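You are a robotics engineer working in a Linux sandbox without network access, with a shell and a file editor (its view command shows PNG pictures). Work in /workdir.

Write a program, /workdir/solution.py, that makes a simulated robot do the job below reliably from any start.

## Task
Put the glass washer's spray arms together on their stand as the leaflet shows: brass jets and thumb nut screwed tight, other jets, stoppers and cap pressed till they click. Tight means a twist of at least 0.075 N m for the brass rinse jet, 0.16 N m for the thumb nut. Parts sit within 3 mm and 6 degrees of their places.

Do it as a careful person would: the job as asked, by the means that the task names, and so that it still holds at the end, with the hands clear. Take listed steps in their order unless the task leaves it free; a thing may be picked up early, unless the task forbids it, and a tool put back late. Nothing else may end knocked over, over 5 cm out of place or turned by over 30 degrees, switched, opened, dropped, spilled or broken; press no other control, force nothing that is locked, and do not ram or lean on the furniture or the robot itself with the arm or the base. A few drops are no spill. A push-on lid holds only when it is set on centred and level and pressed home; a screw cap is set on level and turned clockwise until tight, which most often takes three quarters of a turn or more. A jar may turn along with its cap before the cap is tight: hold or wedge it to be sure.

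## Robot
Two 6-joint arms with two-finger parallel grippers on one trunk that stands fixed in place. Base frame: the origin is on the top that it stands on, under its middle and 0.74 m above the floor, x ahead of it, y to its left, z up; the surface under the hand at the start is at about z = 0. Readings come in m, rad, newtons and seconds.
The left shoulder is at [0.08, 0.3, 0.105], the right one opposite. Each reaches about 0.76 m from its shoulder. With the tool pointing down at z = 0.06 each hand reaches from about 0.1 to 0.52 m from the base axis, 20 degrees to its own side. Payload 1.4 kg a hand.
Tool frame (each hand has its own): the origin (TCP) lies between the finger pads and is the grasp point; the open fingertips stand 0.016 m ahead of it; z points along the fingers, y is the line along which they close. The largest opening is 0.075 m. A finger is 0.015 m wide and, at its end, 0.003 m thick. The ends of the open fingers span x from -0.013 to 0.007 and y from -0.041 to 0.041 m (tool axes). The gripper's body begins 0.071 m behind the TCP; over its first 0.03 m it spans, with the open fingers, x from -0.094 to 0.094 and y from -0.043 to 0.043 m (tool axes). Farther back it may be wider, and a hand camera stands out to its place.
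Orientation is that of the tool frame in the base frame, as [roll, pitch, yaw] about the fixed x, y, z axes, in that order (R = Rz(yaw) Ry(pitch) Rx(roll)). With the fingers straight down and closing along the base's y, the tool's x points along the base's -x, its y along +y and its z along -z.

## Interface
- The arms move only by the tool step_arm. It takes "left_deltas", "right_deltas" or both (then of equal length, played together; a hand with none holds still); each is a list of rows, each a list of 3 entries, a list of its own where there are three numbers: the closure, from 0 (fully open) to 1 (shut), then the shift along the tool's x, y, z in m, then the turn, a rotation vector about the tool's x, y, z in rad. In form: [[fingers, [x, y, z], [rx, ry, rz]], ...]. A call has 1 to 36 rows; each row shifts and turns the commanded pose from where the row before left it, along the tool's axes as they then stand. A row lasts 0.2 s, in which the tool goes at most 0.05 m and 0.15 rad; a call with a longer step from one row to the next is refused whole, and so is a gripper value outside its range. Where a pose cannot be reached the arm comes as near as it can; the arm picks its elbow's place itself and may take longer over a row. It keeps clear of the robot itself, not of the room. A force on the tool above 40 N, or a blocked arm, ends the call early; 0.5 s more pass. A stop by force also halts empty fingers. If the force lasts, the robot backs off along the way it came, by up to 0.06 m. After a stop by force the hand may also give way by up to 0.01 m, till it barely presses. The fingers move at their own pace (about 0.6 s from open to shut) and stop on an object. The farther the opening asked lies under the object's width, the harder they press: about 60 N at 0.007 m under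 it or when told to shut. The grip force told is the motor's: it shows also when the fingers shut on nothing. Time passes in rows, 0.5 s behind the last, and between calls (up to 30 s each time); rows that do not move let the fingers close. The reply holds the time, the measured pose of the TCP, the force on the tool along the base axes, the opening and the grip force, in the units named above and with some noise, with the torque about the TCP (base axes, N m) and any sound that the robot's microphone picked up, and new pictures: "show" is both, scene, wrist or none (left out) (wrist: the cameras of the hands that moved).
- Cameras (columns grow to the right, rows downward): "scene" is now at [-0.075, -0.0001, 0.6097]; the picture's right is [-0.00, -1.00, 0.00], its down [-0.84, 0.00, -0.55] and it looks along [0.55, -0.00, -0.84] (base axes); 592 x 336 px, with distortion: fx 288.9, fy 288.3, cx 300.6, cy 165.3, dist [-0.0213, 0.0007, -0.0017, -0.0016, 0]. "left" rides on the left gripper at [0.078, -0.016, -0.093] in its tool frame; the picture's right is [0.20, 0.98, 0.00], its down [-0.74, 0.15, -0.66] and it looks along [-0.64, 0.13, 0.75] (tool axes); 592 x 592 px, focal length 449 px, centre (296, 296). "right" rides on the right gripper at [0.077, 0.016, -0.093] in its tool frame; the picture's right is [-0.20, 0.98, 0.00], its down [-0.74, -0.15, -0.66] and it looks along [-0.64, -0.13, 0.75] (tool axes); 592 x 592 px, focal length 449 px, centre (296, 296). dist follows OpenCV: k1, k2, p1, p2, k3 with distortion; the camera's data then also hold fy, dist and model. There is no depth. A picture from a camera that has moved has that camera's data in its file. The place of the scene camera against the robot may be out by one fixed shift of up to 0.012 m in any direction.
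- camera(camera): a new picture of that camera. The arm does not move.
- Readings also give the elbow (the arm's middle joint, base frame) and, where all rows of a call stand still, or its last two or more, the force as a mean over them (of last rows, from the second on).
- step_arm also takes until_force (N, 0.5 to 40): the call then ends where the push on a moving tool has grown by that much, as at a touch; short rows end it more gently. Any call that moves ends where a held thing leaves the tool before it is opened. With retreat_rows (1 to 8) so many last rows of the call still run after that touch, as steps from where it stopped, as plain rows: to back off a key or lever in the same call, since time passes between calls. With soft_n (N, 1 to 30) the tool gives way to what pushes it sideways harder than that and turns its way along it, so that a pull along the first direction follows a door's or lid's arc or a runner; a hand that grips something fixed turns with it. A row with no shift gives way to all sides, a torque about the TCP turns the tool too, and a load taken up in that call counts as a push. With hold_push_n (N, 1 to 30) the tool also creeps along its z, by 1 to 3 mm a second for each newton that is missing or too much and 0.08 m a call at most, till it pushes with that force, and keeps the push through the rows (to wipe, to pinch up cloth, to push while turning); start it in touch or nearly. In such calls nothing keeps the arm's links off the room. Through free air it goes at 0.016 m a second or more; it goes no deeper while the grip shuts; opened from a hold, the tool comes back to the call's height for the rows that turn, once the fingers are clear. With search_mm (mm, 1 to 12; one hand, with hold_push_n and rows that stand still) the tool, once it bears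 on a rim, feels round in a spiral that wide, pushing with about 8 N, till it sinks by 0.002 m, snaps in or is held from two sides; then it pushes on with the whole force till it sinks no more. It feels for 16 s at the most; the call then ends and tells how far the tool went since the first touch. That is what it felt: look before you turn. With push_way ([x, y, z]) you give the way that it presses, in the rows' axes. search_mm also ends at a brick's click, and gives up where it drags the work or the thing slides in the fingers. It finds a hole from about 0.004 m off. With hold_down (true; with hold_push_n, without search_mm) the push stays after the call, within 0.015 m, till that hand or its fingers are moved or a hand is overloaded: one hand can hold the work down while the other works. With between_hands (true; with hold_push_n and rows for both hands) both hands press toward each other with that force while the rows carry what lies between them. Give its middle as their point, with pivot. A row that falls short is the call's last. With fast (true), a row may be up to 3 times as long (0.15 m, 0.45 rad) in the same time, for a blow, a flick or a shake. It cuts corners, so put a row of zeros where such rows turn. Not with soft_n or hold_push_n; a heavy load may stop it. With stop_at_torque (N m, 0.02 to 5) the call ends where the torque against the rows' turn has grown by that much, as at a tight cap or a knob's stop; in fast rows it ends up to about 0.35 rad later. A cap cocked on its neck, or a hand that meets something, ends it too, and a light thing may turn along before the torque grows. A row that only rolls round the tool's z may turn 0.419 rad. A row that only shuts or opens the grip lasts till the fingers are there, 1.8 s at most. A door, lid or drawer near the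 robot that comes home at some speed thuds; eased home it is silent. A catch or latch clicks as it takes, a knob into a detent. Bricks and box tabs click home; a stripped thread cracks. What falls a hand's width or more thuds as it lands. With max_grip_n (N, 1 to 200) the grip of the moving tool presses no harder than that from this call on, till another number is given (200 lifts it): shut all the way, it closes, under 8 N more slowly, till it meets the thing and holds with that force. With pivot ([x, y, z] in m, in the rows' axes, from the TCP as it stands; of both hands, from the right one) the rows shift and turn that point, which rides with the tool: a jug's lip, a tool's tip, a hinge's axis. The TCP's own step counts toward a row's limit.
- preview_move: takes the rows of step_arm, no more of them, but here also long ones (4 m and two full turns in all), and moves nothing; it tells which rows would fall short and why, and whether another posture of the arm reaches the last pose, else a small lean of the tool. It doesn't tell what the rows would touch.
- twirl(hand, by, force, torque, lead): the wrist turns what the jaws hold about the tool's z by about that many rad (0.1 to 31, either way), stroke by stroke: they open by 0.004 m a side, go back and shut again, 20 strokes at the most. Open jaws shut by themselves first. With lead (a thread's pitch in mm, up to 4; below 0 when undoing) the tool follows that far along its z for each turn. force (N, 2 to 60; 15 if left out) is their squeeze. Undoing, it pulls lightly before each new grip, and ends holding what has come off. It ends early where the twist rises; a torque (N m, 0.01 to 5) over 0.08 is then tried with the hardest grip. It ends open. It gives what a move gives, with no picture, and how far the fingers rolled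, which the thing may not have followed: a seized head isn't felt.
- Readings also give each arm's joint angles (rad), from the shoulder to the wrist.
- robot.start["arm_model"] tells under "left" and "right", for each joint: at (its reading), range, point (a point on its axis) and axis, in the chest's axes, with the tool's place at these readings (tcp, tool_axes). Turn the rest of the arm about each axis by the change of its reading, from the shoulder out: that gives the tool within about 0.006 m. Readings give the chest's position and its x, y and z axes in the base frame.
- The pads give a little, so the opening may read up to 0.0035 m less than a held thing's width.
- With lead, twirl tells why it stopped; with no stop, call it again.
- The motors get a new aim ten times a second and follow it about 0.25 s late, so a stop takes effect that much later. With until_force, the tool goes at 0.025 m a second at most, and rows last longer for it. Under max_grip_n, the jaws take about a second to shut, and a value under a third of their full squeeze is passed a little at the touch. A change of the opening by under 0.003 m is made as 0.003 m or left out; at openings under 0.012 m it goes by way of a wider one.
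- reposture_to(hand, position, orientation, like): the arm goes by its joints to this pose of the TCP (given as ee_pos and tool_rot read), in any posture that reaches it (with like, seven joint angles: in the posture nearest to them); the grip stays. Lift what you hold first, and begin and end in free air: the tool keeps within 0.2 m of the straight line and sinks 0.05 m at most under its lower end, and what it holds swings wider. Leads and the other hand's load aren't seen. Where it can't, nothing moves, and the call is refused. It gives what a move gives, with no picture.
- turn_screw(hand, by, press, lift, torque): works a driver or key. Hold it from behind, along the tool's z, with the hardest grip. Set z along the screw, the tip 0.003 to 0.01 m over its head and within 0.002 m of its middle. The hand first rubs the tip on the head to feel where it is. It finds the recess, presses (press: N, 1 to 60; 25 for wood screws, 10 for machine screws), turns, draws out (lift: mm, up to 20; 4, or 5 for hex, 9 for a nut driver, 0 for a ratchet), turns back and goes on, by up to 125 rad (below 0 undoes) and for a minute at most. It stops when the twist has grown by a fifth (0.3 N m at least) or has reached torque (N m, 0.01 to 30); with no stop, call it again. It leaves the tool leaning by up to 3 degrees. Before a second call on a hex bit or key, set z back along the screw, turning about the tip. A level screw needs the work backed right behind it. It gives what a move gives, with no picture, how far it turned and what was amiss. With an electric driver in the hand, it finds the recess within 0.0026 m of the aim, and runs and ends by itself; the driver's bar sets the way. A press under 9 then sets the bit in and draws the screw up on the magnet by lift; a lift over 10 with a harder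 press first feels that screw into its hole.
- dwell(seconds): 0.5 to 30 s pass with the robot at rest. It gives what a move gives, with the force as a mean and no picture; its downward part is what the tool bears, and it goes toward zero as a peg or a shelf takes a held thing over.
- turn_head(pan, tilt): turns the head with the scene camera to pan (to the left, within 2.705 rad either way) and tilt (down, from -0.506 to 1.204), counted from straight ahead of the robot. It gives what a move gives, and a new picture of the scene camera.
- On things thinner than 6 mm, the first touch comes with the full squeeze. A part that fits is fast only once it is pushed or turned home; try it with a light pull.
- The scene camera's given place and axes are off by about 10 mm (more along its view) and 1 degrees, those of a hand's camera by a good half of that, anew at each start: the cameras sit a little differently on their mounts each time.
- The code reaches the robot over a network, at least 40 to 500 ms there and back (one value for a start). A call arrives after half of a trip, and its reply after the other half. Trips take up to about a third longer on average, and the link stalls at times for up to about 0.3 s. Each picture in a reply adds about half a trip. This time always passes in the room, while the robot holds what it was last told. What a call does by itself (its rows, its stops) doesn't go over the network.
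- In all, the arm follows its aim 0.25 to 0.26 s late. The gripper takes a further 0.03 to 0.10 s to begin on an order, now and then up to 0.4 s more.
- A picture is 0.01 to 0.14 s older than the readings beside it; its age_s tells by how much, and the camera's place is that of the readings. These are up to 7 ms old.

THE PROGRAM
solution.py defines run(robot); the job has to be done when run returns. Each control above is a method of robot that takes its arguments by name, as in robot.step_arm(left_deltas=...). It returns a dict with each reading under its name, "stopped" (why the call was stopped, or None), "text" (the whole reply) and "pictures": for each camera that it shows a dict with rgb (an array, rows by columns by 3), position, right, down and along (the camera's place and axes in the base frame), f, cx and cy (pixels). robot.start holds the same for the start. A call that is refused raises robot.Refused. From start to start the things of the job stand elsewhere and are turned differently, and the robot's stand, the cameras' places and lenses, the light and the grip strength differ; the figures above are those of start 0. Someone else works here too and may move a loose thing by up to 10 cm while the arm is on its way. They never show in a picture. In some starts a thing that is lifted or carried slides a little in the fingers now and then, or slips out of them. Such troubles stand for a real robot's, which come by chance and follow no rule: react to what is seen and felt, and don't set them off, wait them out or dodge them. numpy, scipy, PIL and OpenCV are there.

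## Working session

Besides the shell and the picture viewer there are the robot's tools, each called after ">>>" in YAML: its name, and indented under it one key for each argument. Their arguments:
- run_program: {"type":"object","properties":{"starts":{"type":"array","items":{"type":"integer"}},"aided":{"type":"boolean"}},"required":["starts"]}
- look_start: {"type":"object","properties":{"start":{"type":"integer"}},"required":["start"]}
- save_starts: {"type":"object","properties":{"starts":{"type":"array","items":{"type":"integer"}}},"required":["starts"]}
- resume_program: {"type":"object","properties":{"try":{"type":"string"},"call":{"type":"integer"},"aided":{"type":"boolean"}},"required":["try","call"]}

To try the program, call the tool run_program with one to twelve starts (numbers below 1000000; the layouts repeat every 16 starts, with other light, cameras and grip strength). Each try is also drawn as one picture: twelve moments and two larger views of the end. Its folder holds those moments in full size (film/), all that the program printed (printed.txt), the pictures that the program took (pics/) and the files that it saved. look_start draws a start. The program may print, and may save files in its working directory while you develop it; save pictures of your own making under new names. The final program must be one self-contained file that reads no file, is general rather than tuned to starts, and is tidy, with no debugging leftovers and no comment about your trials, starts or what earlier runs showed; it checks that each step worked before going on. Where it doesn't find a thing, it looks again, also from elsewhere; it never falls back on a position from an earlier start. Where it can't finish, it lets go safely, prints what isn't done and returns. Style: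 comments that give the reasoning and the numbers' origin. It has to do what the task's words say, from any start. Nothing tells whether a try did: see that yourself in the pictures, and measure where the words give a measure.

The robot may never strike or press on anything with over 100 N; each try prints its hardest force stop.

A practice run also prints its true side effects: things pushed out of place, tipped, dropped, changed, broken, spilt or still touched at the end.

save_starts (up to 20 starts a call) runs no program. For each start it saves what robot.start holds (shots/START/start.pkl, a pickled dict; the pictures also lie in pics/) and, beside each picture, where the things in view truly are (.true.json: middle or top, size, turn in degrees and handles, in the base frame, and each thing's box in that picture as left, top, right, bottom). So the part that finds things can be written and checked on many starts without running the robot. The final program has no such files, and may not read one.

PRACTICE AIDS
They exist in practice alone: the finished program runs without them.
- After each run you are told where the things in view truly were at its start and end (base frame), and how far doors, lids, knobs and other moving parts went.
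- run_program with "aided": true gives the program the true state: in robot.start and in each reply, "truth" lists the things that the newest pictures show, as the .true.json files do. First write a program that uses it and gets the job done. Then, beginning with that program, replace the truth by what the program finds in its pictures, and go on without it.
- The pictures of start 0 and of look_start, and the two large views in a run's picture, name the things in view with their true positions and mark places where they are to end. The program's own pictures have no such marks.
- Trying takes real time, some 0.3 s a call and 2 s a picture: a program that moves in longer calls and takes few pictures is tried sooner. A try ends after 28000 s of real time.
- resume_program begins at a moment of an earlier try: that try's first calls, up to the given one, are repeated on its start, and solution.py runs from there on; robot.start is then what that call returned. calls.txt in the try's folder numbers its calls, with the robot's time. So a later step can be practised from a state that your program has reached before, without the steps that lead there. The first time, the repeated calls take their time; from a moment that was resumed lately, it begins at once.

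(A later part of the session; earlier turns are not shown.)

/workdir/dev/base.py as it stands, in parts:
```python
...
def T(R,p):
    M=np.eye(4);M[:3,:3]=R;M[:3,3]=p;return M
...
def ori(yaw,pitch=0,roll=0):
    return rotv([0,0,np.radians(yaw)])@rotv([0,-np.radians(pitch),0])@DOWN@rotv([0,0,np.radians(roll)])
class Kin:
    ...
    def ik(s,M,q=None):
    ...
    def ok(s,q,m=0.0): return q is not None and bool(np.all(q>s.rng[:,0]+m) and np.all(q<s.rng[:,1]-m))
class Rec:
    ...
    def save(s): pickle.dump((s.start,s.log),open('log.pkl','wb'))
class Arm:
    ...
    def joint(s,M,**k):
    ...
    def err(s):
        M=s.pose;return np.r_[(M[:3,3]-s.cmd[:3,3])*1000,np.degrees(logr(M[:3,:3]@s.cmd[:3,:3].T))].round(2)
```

```bash
cd /workdir; head -82 runs/005_start0/printed.txt | cut -c1-170
```

```text
right hand would fall short: row 1 (row 1: joint 4 at its end (1 is at the shoulder); short by 0.157 m and 0.0 rad; no clear posture reaches the last pose from here)
every row is in reach
0  0.01 dq [  6.8 -18.5  14.6 -10.1  -3.4   4.3] tau [-0.18 -0.27 -1.15 -0.78  0.25 -0.15] q [  3.2  18.5 -14.6  10.1   3.4  -4.3]
0  0.02 dq [  8.5 -18.7  14.1  -9.4  -3.4   4. ] tau [-0.15 -0.22 -1.11 -0.81  0.18 -0.1 ] q [ 11.5  18.7 -14.1   9.4   3.4  -4. ]
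0  0.03 dq [ 10.7 -18.8  12.5  -8.7  -1.6   3.2] tau [-0.12 -0.1  -0.56 -0.44  0.11 -0.07] q [ 19.3  18.8 -12.5   8.7   1.6  -3.2]
0  0.06 dq [ 10.8 -16.3   6.   -4.6  -1.7   3.4] tau [-0.1  -0.23 -1.03 -0.71  0.11 -0.07] q [49.2 16.3 -6.   4.6  1.7 -3.4]
0  0.05 dq [  2.1 -17.4   6.9  -1.8  -2.5   2.6] tau [ 0.04 -0.2  -1.1  -0.79  0.05 -0.05] q [47.9 17.4 -6.9  1.8  2.5 -2.6]
0  0.04 dq [ -2.5 -18.6   7.6  -3.9  -1.6   3.1] tau [ 0.24 -0.07 -0.52 -0.39 -0.07  0.01] q [42.5 18.6 -7.6  3.9  1.6 -3.1]
0  0.03 dq [-12.  -17.7   6.9  -3.2  -3.4   1.5] tau [ 0.33 -0.1  -0.56 -0.41 -0.15 -0.02] q [42.  17.7 -6.9  3.2  3.4 -1.5]
0  0.02 dq [ -5.6 -17.3   6.3  -1.3  -2.5   2.9] tau [ 0.17 -0.15 -0.87 -0.64 -0.   -0.07] q [25.6 17.3 -6.3  1.3  2.5 -2.9]
0  0.00 dq [-13.3 -17.9   7.6  -3.7  -3.4   2.2] tau [ 0.35 -0.13 -0.67 -0.52 -0.14 -0.05] q [13.3 17.9 -7.6  3.7  3.4 -2.2]
0 -0.04 dq [ -7.2 -18.9   9.5  -4.6  -3.4   5.2] tau [ 0.13  0.07 -0.19 -0.27 -0.04 -0.02] q [-32.8  18.9  -9.5   4.6   3.4  -5.2]
0  0.00 dq [  7.1 -17.    7.6  -2.4  -3.4   3.4] tau [-0.27 -0.16 -1.   -0.76  0.24 -0.14] q [-7.1 17.  -7.6  2.4  3.4 -3.4]
1  0.01 dq [ 6.6 -7.5  6.3 -2.8 -3.4  3. ] tau [-0.2   0.05 -0.05 -0.08  0.14 -0.07] q [-6.6 17.5 -6.3  2.8  3.4 -3. ]
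1  0.02 dq [ 7.   1.1  7.5 -3.6 -1.6  3.3] tau [-0.02 -0.02 -0.06 -0.01  0.05 -0.05] q [-7.  18.9 -7.5  3.6  1.6 -3.3]
1  0.03 dq [ 6.1 12.   5.3 -1.3 -3.4  2.4] tau [-0.16 -0.1   0.2   0.31  0.15 -0.03] q [-6.1 18.  -5.3  1.3  3.4 -2.4]
1  0.06 dq [ 6.6 11.9  3.5 -1.7 -2.5  4.6] tau [-0.12 -0.05  0.29  0.32  0.07  0.04] q [-6.6 48.1 -3.5  1.7  2.5 -4.6]
1  0.05 dq [ 5.9  2.3  4.3 -1.9 -4.3  3.8] tau [-0.15 -0.    0.16  0.16  0.1  -0.02] q [-5.9 47.7 -4.3  1.9  4.3 -3.8]
1  0.04 dq [ 5.  -8.   5.4 -2.8 -4.2  3. ] tau [-0.06  0.05  0.09  0.07  0.07 -0.06] q [-5.  48.  -5.4  2.8  4.2 -3. ]
1  0.03 dq [  4.9 -16.9   5.6  -2.3  -3.3   2.9] tau [-0.13  0.15 -0.2  -0.3   0.1  -0.07] q [-4.9 46.9 -5.6  2.3  3.3 -2.9]
1  0.02 dq [  5.7 -19.9   6.   -4.3  -2.7   3.8] tau [-0.11  0.03 -0.5  -0.5   0.09 -0.04] q [-5.7 39.9 -6.   4.3  2.7 -3.8]
1  0.00 dq [  5.2 -20.5   7.5  -3.8  -2.6   3.5] tau [-0.22 -0.09 -0.66 -0.55  0.2  -0.11] q [-5.2 20.5 -7.5  3.8  2.6 -3.5]
1 -0.04 dq [  4.9 -10.2  10.1  -3.3  -2.7   3. ] tau [-0.06 -0.17 -0.9  -0.67  0.09 -0.1 ] q [ -4.9 -29.8 -10.1   3.3   2.7  -3. ]
1  0.00 dq [ 4.2 18.2  2.4 -0.6 -3.6  2.5] tau [-0.02 -0.29 -0.19  0.09  0.07 -0.02] q [ -4.2 -18.2  -2.4   0.6   3.6  -2.5]
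2  0.01 dq [ 6.  15.3 10.3 -1.9 -2.4  4.4] tau [ 0.01 -0.38 -0.37  0.03  0.09 -0.06] q [ -6.  -15.3  -0.3   1.9   2.4  -4.4]
2  0.02 dq [ 4.4 14.4  7.3 -1.8 -4.1  2.8] tau [-0.11 -0.31 -0.29  0.03  0.07 -0.02] q [ -4.4 -14.4  12.7   1.8   4.1  -2.8]
2  0.03 dq [ 6.3 13.7 14.4 -2.7 -2.   4.7] tau [-0.17 -0.41 -0.3   0.08  0.12 -0.02] q [ -6.3 -13.7  15.6   2.7   2.   -4.7]
2  0.06 dq [ 5.5 15.1  4.1 -2.7 -3.3  3.5] tau [-0.04 -0.25 -0.25  0.02  0.08 -0.01] q [ -5.5 -15.1  55.9   2.7   3.3  -3.5]
2  0.05 dq [ 5.5 11.4 -4.2 -4.3 -3.   5.4] tau [-0.03  0.11  0.64  0.48  0.03  0.01] q [ -5.5 -11.4  54.2   4.3   3.   -5.4]
2  0.04 dq [  5.4  11.1 -12.5  -4.9  -2.5   4.6] tau [-0.09  0.21  0.62  0.4   0.05  0.02] q [ -5.4 -11.1  52.5   4.9   2.5  -4.6]
2  0.03 dq [  4.6  12.3 -18.4  -3.9  -3.7   3.6] tau [-0.19  0.31  1.02  0.66  0.08  0.05] q [ -4.6 -12.3  48.4   3.9   3.7  -3.6]
2  0.02 dq [  4.2  10.7 -16.3  -4.1  -3.8   3.6] tau [-0.19  0.37  1.24  0.79  0.02  0.08] q [ -4.2 -10.7  36.3   4.1   3.8  -3.6]
2  0.00 dq [  4.9  10.7 -18.1  -3.1  -1.5   4.3] tau [-0.19  0.42  1.25  0.76  0.03  0.07] q [ -4.9 -10.7  18.1   3.1   1.5  -4.3]
2 -0.04 dq [  5.5  11.9 -18.8  -1.1  -0.6   3.7] tau [-0.06  0.43  1.18  0.74 -0.04  0.07] q [ -5.5 -11.9 -21.2   1.1   0.6  -3.7]
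2  0.00 dq [ 5.1 12.6  8.1  1.  -2.6  3.4] tau [ 0.04 -0.26 -0.28  0.01  0.04 -0.05] q [ -5.1 -12.6  -8.1  -1.    2.6  -3.4]
3  0.01 dq [ 4.7 10.9  9.5  6.9 -2.8  3. ] tau [-0.12 -0.27  0.01  0.23  0.14  0.02] q [ -4.7 -10.9  -9.5   3.1   2.8  -3. ]
3  0.02 dq [ 3.9 10.8  7.8 11.2 -3.4  3.5] tau [-0.02 -0.29 -0.22  0.04  0.08 -0.02] q [ -3.9 -10.8  -7.8   8.8   3.4  -3.5]
3  0.03 dq [ 3.6 10.8  7.4 11.7 -4.1  3. ] tau [-0.04 -0.15 -0.04  0.08  0.07 -0.03] q [ -3.6 -10.8  -7.4  18.3   4.1  -3. ]
3  0.06 dq [ 3.4 10.8  7.2 12.3 -3.8  3.8] tau [-0.14 -0.16  0.06  0.16  0.13  0.  ] q [ -3.4 -10.8  -7.2  47.7   3.8  -3.8]
3  0.05 dq [ 2.6  7.8  7.6  3.1 -4.8  2.9] tau [-0.09 -0.19 -0.13  0.07  0.1  -0.01] q [-2.6 -7.8 -7.6 46.9  4.8 -2.9]
3  0.04 dq [ 2.9  7.   7.7 -6.7 -3.9  3.2] tau [-0.14 -0.07  0.2   0.3   0.08  0.  ] q [-2.9 -7.  -7.7 46.7  3.9 -3.2]
3  0.03 dq [ 2.5  7.1  6.7 -8.1 -3.2  2. ] tau [-0.21 -0.13  0.02  0.11  0.13 -0.02] q [-2.5 -7.1 -6.7 38.1  3.2 -2. ]
3  0.02 dq [ 2.9  7.3  6.6 -6.2 -2.5  3.5] tau [-0.04 -0.15 -0.06  0.11  0.06 -0.05] q [-2.9 -7.3 -6.6 26.2  2.5 -3.5]
3  0.00 dq [ 2.8  6.4  7.2 -9.2 -1.8  2.4] tau [-0.12 -0.11  0.07  0.23  0.07  0.03] q [-2.8 -6.4 -7.2  9.2  1.8 -2.4]
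3 -0.04 dq [ 1.7  6.6  7.2 -6.9 -2.9  2.8] tau [-0.11 -0.15 -0.06  0.12  0.07 -0.01] q [ -1.7  -6.6  -7.2 -33.1   2.9  -2.8]
3  0.00 dq [ 3.1  7.4  5.4  9.9 -2.2  2.4] tau [-0.15 -0.19 -0.02  0.11  0.12 -0.02] q [-3.1 -7.4 -5.4 -9.9  2.2 -2.4]
4  0.01 dq [ 1.4  8.5  3.6 12.   5.2  2.9] tau [-0.09 -0.24 -0.07  0.1   0.01  0.  ] q [ -1.4  -8.5  -3.6 -12.    4.8  -2.9]
4  0.02 dq [ 4.   7.7  5.  10.6 12.5  4.3] tau [-0.02 -0.21 -0.26 -0.07  0.05 -0.03] q [ -4.   -7.7  -5.  -10.6   7.5  -4.3]
4  0.03 dq [ 1.7  7.5  3.9 11.3  8.6  3.4] tau [ 0.07 -0.38 -0.63 -0.28  0.01 -0.09] q [ -1.7  -7.5  -3.9 -11.3  21.4  -3.4]
4  0.06 dq [ 2.9  7.5  4.8 10.3  6.8  3.2] tau [-0.1  -0.29 -0.45 -0.17  0.06 -0.05] q [ -2.9  -7.5  -4.8 -10.3  53.2  -3.2]
4  0.05 dq [ 2.5  9.2  0.9 12.6 -3.2  2.9] tau [-0.13 -0.37 -0.69 -0.33  0.19 -0.13] q [ -2.5  -9.2  -0.9 -12.6  53.2  -2.9]
4  0.04 dq [  2.5   5.9   3.9   9.3 -10.6   2.7] tau [-0.13 -0.24 -0.16  0.06  0.1  -0.  ] q [-2.5 -5.9 -3.9 -9.3 50.6 -2.7]
4  0.03 dq [  1.4   7.4   2.   10.3 -11.2   3.5] tau [-0.04 -0.14 -0.09  0.02  0.06  0.01] q [ -1.4  -7.4  -2.  -10.3  41.2  -3.5]
4  0.02 dq [ 2.1  6.7  2.2  9.1 -9.6  4. ] tau [-0.01 -0.15 -0.07  0.05  0.07 -0.07] q [-2.1 -6.7 -2.2 -9.1 29.6 -4. ]
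4  0.00 dq [ 2.6  5.8  3.   9.2 -8.1  4.2] tau [-0.   -0.23 -0.26 -0.05  0.01  0.03] q [-2.6 -5.8 -3.  -9.2  8.1 -4.2]
4 -0.04 dq [ 2.2  6.5  2.   7.4 -8.2  3.8] tau [ 0.01 -0.06 -0.05  0.    0.08 -0.03] q [ -2.2  -6.5  -2.   -7.4 -31.8  -3.8]
4  0.00 dq [ 3.1  6.8  1.2  9.4 10.   4.6] tau [-0.01 -0.22 -0.2  -0.03  0.03 -0.02] q [ -3.1  -6.8  -1.2  -9.4 -10.   -4.6]
5  0.01 dq [ 3.5  7.3  0.6 10.5  8.  14. ] tau [ 0.12 -0.12 -0.19 -0.1  -0.06 -0.03] q [ -3.5  -7.3  -0.6 -10.5  -8.   -4. ]
5  0.02 dq [ 2.6  6.3  1.2  9.6  8.2 11.9] tau [-0.15 -0.1   0.06  0.11  0.06 -0.03] q [-2.6 -6.3 -1.2 -9.6 -8.2  8.1]
5  0.03 dq [ 2.3  5.5  2.5  8.6  9.1 11.7] tau [-0.14 -0.14 -0.04  0.1   0.03 -0.02] q [-2.3 -5.5 -2.5 -8.6 -9.1 18.3]
5  0.06 dq [ 0.9  6.9  0.1 10.5  7.4  7.2] tau [-0.07 -0.04  0.2   0.23  0.   -0.04] q [ -0.9  -6.9  -0.1 -10.5  -7.4  52.8]
5  0.05 dq [ 0.6  5.2  1.4  9.1  6.6 -4.1] tau [ 0.04 -0.    0.23  0.21 -0.09 -0.01] q [-0.6 -5.2 -1.4 -9.1 -6.6 54.1]
5  0.04 dq [  1.1   5.7   1.    9.4   8.1 -11.5] tau [-0.09 -0.1   0.03  0.1   0.03  0.01] q [-1.1 -5.7 -1.  -9.4 -8.1 51.5]
5  0.03 dq [  0.1   5.4   1.1   9.1   6.7 -15.6] tau [-0.06 -0.09  0.13  0.19 -0.01  0.02] q [-0.1 -5.4 -1.1 -9.1 -6.7 45.6]
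5  0.02 dq [ 1.   6.5  0.8  9.   7.6 -8.6] tau [-0.09 -0.17 -0.18 -0.05  0.04 -0.02] q [-1.  -6.5 -0.8 -9.  -7.6 28.6]
5  0.00 dq [  1.7   6.    0.6   9.6   7.9 -12. ] tau [-0.07 -0.16 -0.27 -0.12  0.05  0.03] q [-1.7 -6.  -0.6 -9.6 -7.9 12. ]
5 -0.04 dq [ 3.   6.5  0.7  9.1  7.5 -9.5] tau [-0.05 -0.19 -0.18 -0.02 -0.03  0.08] q [ -3.   -6.5  -0.7  -9.1  -7.5 -30.5]
5  0.00 dq [1.1 5.3 0.9 9.  7.7 9.7] tau [-0.09 -0.08  0.08  0.17  0.03 -0.03] q [-1.1 -5.3 -0.9 -9.  -7.7 -9.7]
dwell dq [1.  4.9 0.8 8.6 7.2 7.5] tau [-0.12 -0.01  0.12  0.14  0.02 -0.  ] q [-1.  -4.9 -0.8 -8.6 -7.2 -7.5]
dwell dq [1.  4.9 0.4 9.  7.2 7.5] tau [-0.11 -0.07  0.07  0.09  0.02 -0.  ] q [-1.  -4.9 -0.4 -9.  -7.2 -7.5]
dwell dq [1.  4.9 0.4 9.  7.2 7.5] tau [-0.06 -0.02  0.14  0.15  0.03 -0.  ] q [-1.  -4.9 -0.4 -9.  -7.2 -7.5]
rand dq [  0.6 -16.3   7.5  -7.7 -11.1 -10.6] tau [ 0.09 -0.22 -0.94 -0.68  0.05 -0.1 ] q [-355.7    7.4   -9.6  -42.1 -116.5 -627.5]
   fk err [-0.4  0.1 -0.1] [-1.55 -1.11 -2.7   0.36  1.13 -0.67]
rand dq [  1.5  11.9 -20.2  11.6 -13.9  -9.8] tau [0.08 0.42 0.96 0.6  0.02 0.12] q [  13.9   -3.3  -35.   -41.5 -294.7 -827.3]
   fk err [ 0.1  0.5 -0.1] [-3.52 -1.32 -1.6  -0.68  0.32 -0.69]
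rand dq [ -5.   20.9 -26.6  15.3   9.9   9. ] tau [ 0.01  0.68  1.36  1.   -0.13  0.11] q [ -58.7  373.  -496.9  113.9  -11.2 -734.2]
   fk err [-0.2  0.3  0.2] [ 0.49  3.78  1.02  0.19 -0.76  0.8 ]
rand dq [ -6.4 -16.3   8.3 -10.5   6.8   7.9] tau [ 0.34 -0.31 -1.03 -0.68 -0.18  0.01] q [-111.5 -187.9  331.3 -575.7   26.   546. ]
   fk err [ 0.1  0.2 -0.3] [ 1.38  2.56 -3.16  0.74  0.8   0.94]
rand dq [  4.6  15.2 -15.7   9.5  -4.2   8.2] tau [-0.13  0.34  1.18  0.83  0.15 -0.18] q [  33.7   51.4  -23.8  -92.5   37.7 1017.1]
   fk err [-0.4  0.4  0.1] [-2.69 -1.44  0.58 -0.46 -0.33  0.19]
rand dq [  5.3 -17.1  10.3 -13.6 -11.4 -10.2] tau [-0.24 -0.24 -1.2  -0.86  0.13  0.01] q [ 146.  -159.7  268.  -608.2  -34.2  417.2]
```

```bash
cd /workdir; cat > solution.py <<'E'
import sys; sys.path.insert(0,'/workdir/dev')
from base import *
def run(robot):
    robot=Rec(robot)
    try: go(robot)
    finally: robot.save()
def go(robot):
    a=Arm(robot,'right');b=Arm(robot,'left')
    def v(a,p,yaw,pitch,roll=0,show='wrist'):
        M=T(ori(yaw,pitch,roll),p)
        if not a.k.ok(a.k.ik(M),.015): print('no',p,yaw,pitch,a.k.ik(M));return
        a.joint(M,still=3,show=show);print(len(robot.log),a.h,p,yaw,pitch,a.err(),a.r['stopped'])
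    for p,y,pi in [([.35,-.45,.13],0,0),([.33,-.4,.06],0,0),([.30,-.36,.05],0,20),([.22,-.37,.06],0,0),([.17,-.40,.06],-30,0),([.38,-.42,.06],0,25),([.38,-.3,.06],30,20),([.35,-.3,.21],30,12)]: v(a,p,y,pi)
    for p,y,pi in [([.35,-.12,.21],35,15),([.36,-.10,.20],0,15),([.33,-.06,.20],80,15),([.40,-.05,.20],35,15),([.3,-.13,.20],35,30),([.3,-.3,.2],30,15),([.26,-.24,.1],50,25),([.22,-.2,.1],40,25),([.2,-.13,.15],30,30)]: v(a,p,y,pi)
    for p,y,pi in [([.36,.3,.13],0,0),([.33,.33,.075],0,0),([.33,.33,.075],-60,15),([.26,.33,.075],-80,15),([.28,.22,.07],0,0),([.28,.22,.065],-70,15),([.2,.22,.065],-70,15),([.44,.26,.06],0,20),([.34,.19,.05],0,20)]: v(b,p,y,pi)
    v(b,[.2,.16,.16],-90,30)
    v(a,[.2,-.06,.12],0,0,show='none');robot.camera(camera='left')
    v(a,[.2,-.06,.12],80,0,show='none');robot.camera(camera='left')
    v(b,[.16,.16,.2],-90,50)
    a.g=1;v(a,[.2,-.06,.12],0,0);robot.camera(camera='left');robot.camera(camera='scene')
E
```

```text
(no output)
```

>>> run_program:
  starts: [0]
  aided: true

```text
start 0: the program ran to its end; ended at 78 s after 34 calls; force stops 0; side effects: none; picture: runs/006_start0/film.png
truly, at the start (base frame, m): spray arm stand middle [0.325, -0.105, 0.074], turned -90.0 degrees; bearing ring middle [0.277, 0.379, 0.013], turned -76.0 degrees; bearing ring middle [0.333, 0.191, 0.013], turned 28.0 degrees; bearing ring middle [0.369, 0.134, 0.013], turned 164.0 degrees; spacer sleeve middle [0.447, 0.262, 0.019], turned -85.0 degrees; wash arm middle [0.325, 0.335, 0.032], turned 0.0 degrees; rinse arm middle [0.268, 0.22, 0.021], turned 103.0 degrees; drive jet middle [0.314, -0.539, 0.009], turned 84.0 degrees; wash jet middle [0.423, -0.502, 0.017], turned 110.0 degrees; wash jet middle [0.459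, -0.37, 0.017], turned -27.0 degrees; wash jet middle [0.253, -0.375, 0.017], turned 70.0 degrees; wash jet middle [0.267, -0.321, 0.017], turned 116.0 degrees; drive jet middle [0.272, -0.451, 0.017], turned -96.0 degrees; end stopper middle [0.364, -0.47, 0.019], turned -178.0 degrees; end stopper middle [0.428, -0.424, 0.019], turned 156.0 degrees; brass rinse jet middle [0.269, -0.41, 0.017], turned -9.0 degrees
truly, at the end (base frame, m): spray arm stand middle [0.325, -0.105, 0.074], turned -90.0 degrees; bearing ring middle [0.277, 0.379, 0.013], turned -76.0 degrees; bearing ring middle [0.333, 0.191, 0.013], turned 28.0 degrees; bearing ring middle [0.369, 0.134, 0.013], turned 164.0 degrees; spacer sleeve middle [0.447, 0.262, 0.019], turned -85.0 degrees; wash arm middle [0.325, 0.335, 0.032], turned 0.0 degrees; rinse arm middle [0.268, 0.22, 0.021], turned 103.0 degrees; wash jet middle [0.423, -0.502, 0.017], turned 110.0 degrees; wash jet middle [0.459, -0.37, 0.017], turned -27.0 degrees; wash jet middle [0.253, -0.375, 0.017], turned 70.0 degrees; wash jet middle [0.267, -0.321, 0.017], turned 116.0 degrees; end stopper middle [0.364, -0.47, 0.019], turned -178.0 degrees; end stopper middle [0.428, -0.424, 0.019], turned 156.0 degrees; brass rinse jet middle [0.269, -0.41, 0.017], turned -9.0 degrees; brass rinse jet middle [0.303, -0.341, 0.017], turned -180.0 degrees; brass rinse jet middle [0.324, -0.414, 0.017], turned 30.0 degrees
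1 right [0.35, -0.45, 0.13] 0 0 [-2.1   0.5  -0.5  -0.09  0.23  0.49] None
2 right [0.33, -0.4, 0.06] 0 0 [-1.   -2.3  -1.2   0.26  1.32  0.2 ] None
3 right [0.3, -0.36, 0.05] 0 20 [-0.6  -4.2   0.5  -0.36  0.98  0.19] None
4 right [0.22, -0.37, 0.06] 0 0 [-1.3   3.5  -4.3   0.61 -0.   -0.21] None
5 right [0.17, -0.4, 0.06] -30 0 [10.5   0.7   0.8  -0.16 -0.5   4.13] None
6 right [0.38, -0.42, 0.06] 0 25 [-2.8  12.1  -1.8   0.06  1.4   1.96] None
7 right [0.38, -0.3, 0.06] 30 20 [-2.4   9.9  -2.9  -0.39 -0.03  1.99] None
8 right [0.35, -0.3, 0.21] 30 12 [-0.7   9.8   1.7   0.39 -0.67  3.32] None
9 right [0.35, -0.12, 0.21] 35 15 [-16.     8.4    0.3   -0.09   0.92   3.55] None
10 right [0.36, -0.1, 0.2] 0 15 [-11.5    9.9    0.8    0.48   0.     3.14] None
11 right [0.33, -0.06, 0.2] 80 15 [-10.4    6.8    2.6    0.03  -0.99   1.93] None
no [0.4, -0.05, 0.2] 35 15 [0.6336 0.7013 0.5365 1.6422 1.5767 0.0219]
12 right [0.3, -0.13, 0.2] 35 30 [-10.9   10.9   -2.    -0.31   0.88   3.92] None
13 right [0.3, -0.3, 0.2] 30 15 [-1.4   7.   -2.7  -0.7  -0.3   2.61] None
14 right [0.26, -0.24, 0.1] 50 25 [-4.8   2.3   0.5  -0.55  0.89  1.76] None
15 right [0.22, -0.2, 0.1] 40 25 [-6.2   4.    3.    0.21  0.44  3.5 ] None
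16 right [0.2, -0.13, 0.15] 30 30 [-9.1   0.9  -3.8   0.32  0.3   3.45] None
17 left [0.36, 0.3, 0.13] 0 0 [ 4.3  -4.3  -0.4  -0.49 -0.12  0.32] None
18 left [0.33, 0.33, 0.075] 0 0 [ 0.3  -3.2   0.3  -0.5   1.09  0.5 ] None
19 left [0.33, 0.33, 0.075] -60 15 [ 0.4   0.6  -0.6   0.58  1.02  0.63] None
20 left [0.26, 0.33, 0.075] -80 15 [ 6.1   0.4   2.7   0.74 -0.63  0.24] None
21 left [0.28, 0.22, 0.07] 0 0 [-5.5   1.1   1.1  -0.43  0.92 -0.32] None
22 left [0.28, 0.22, 0.065] -70 15 [1.7  3.   0.9  0.94 0.39 0.97] None
23 left [0.2, 0.22, 0.065] -70 15 [ 4.7  -2.4   2.9  -0.73 -0.88 -0.23] None
24 left [0.44, 0.26, 0.06] 0 20 [-8.2  -2.9  -0.4  -0.18  1.04 -1.08] None
25 left [0.34, 0.19, 0.05] 0 20 [-0.3  -1.1  -0.7   0.03  1.09 -0.6 ] None
26 left [0.2, 0.16, 0.16] -90 30 [ 0.9   1.5  -6.2   0.89  0.29  0.94] None
27 right [0.2, -0.06, 0.12] 0 0 [-14.6   -0.8   -1.6   -0.19  -0.58   3.93] None
29 right [0.2, -0.06, 0.12] 80 0 [-11.5    0.3   -0.5    0.08  -0.63   2.2 ] None
31 left [0.16, 0.16, 0.2] -90 50 [ 4.1  -0.9   2.    0.37 -1.1   0.28] None
32 right [0.2, -0.06, 0.12] 0 0 [-11.7    5.2   -2.7   -0.49  -0.13   4.1 ] None
```

```bash
cd /workdir; python3 -c "
import pickle,cv2,numpy as np
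s,L=pickle.load(open('runs/006_start0/log.pkl','rb'))
print([l for l in L[4][2]['text'].split('\n') if not l.startswith('left')]); print([k for k in L[4][2]])
def mont(ids,name,cam=None):
    ims=[]
    for i in ids:
        p=L[i-1][2]['pictures'];p=list(p.values())[0]['rgb'][::-1,::-1,::-1].copy()
        cv2.putText(p,str(i),(5,585),0,.8,(0,0,255),2);ims.append(p)
    while len(ims)%3: ims.append(ims[0]*0)
    cv2.imwrite(name,np.vstack([np.hstack(ims[i:i+3]) for i in range(0,len(ims),3)]))
mont([1,2,3,4,5,6],'tmp/m1.png')
mont([9,10,11,12,13,14,15,16,8],'tmp/m2.png')
mont([17,18,19,20,21,22,23,24,25],'tmp/m3.png')
mont([28,30,33,32],'tmp/m4.png')
"
```

```text
['time: 10.4', 'right_ee_pos: [0.1805, -0.3993, 0.0608]', 'right_tool_rot: [3.14, 0.009, 2.69]', 'right_wrist_force: [2.4, -1.2, 1.2]', 'right_torque: [0.02, -0.05, 0.06]', 'right_width: 0.0749', 'right_grip_force: 0.2', 'right_joint angles: [-0.639, -0.26, 0.0, 2.306, 1.087, 1.567, -0.188]', 'right_elbow: [0.0209, -0.2709, 0.3601]', "right hand out of reach, approached as far as the arm can: row 5 (row 5: the arm would meet the robot's body; short by 0.005 m and 0.052 rad)", "right joints allow a turn about the tool's z of: [2.269, -1.745]", 'chest position: [-0.0, 0.0002, 0.1049]', 'chest axes: [[1.0, 0.0, 0.0], [0.0, 1.0, 0.0], [0.0, 0.0, 1.0]]', 'head pan, tilt: [-0.002, 0.991]']
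['stopped', 'text', 'time', 'left_ee_pos', 'left_tool_rot', 'left_wrist_force', 'left_torque', 'left_width', 'left_grip_force', 'left_joint angles', 'left_elbow', 'right_ee_pos', 'right_tool_rot', 'right_wrist_force', 'right_torque', 'right_width', 'right_grip_force', 'right_joint angles', 'right_elbow', 'right hand out of reach, approached as far as the arm can', "right joints allow a turn about the tool's z of", 'chest position', 'chest axes', 'head pan, tilt', 'truth', 'pictures', 'cmd', 'hand']
```

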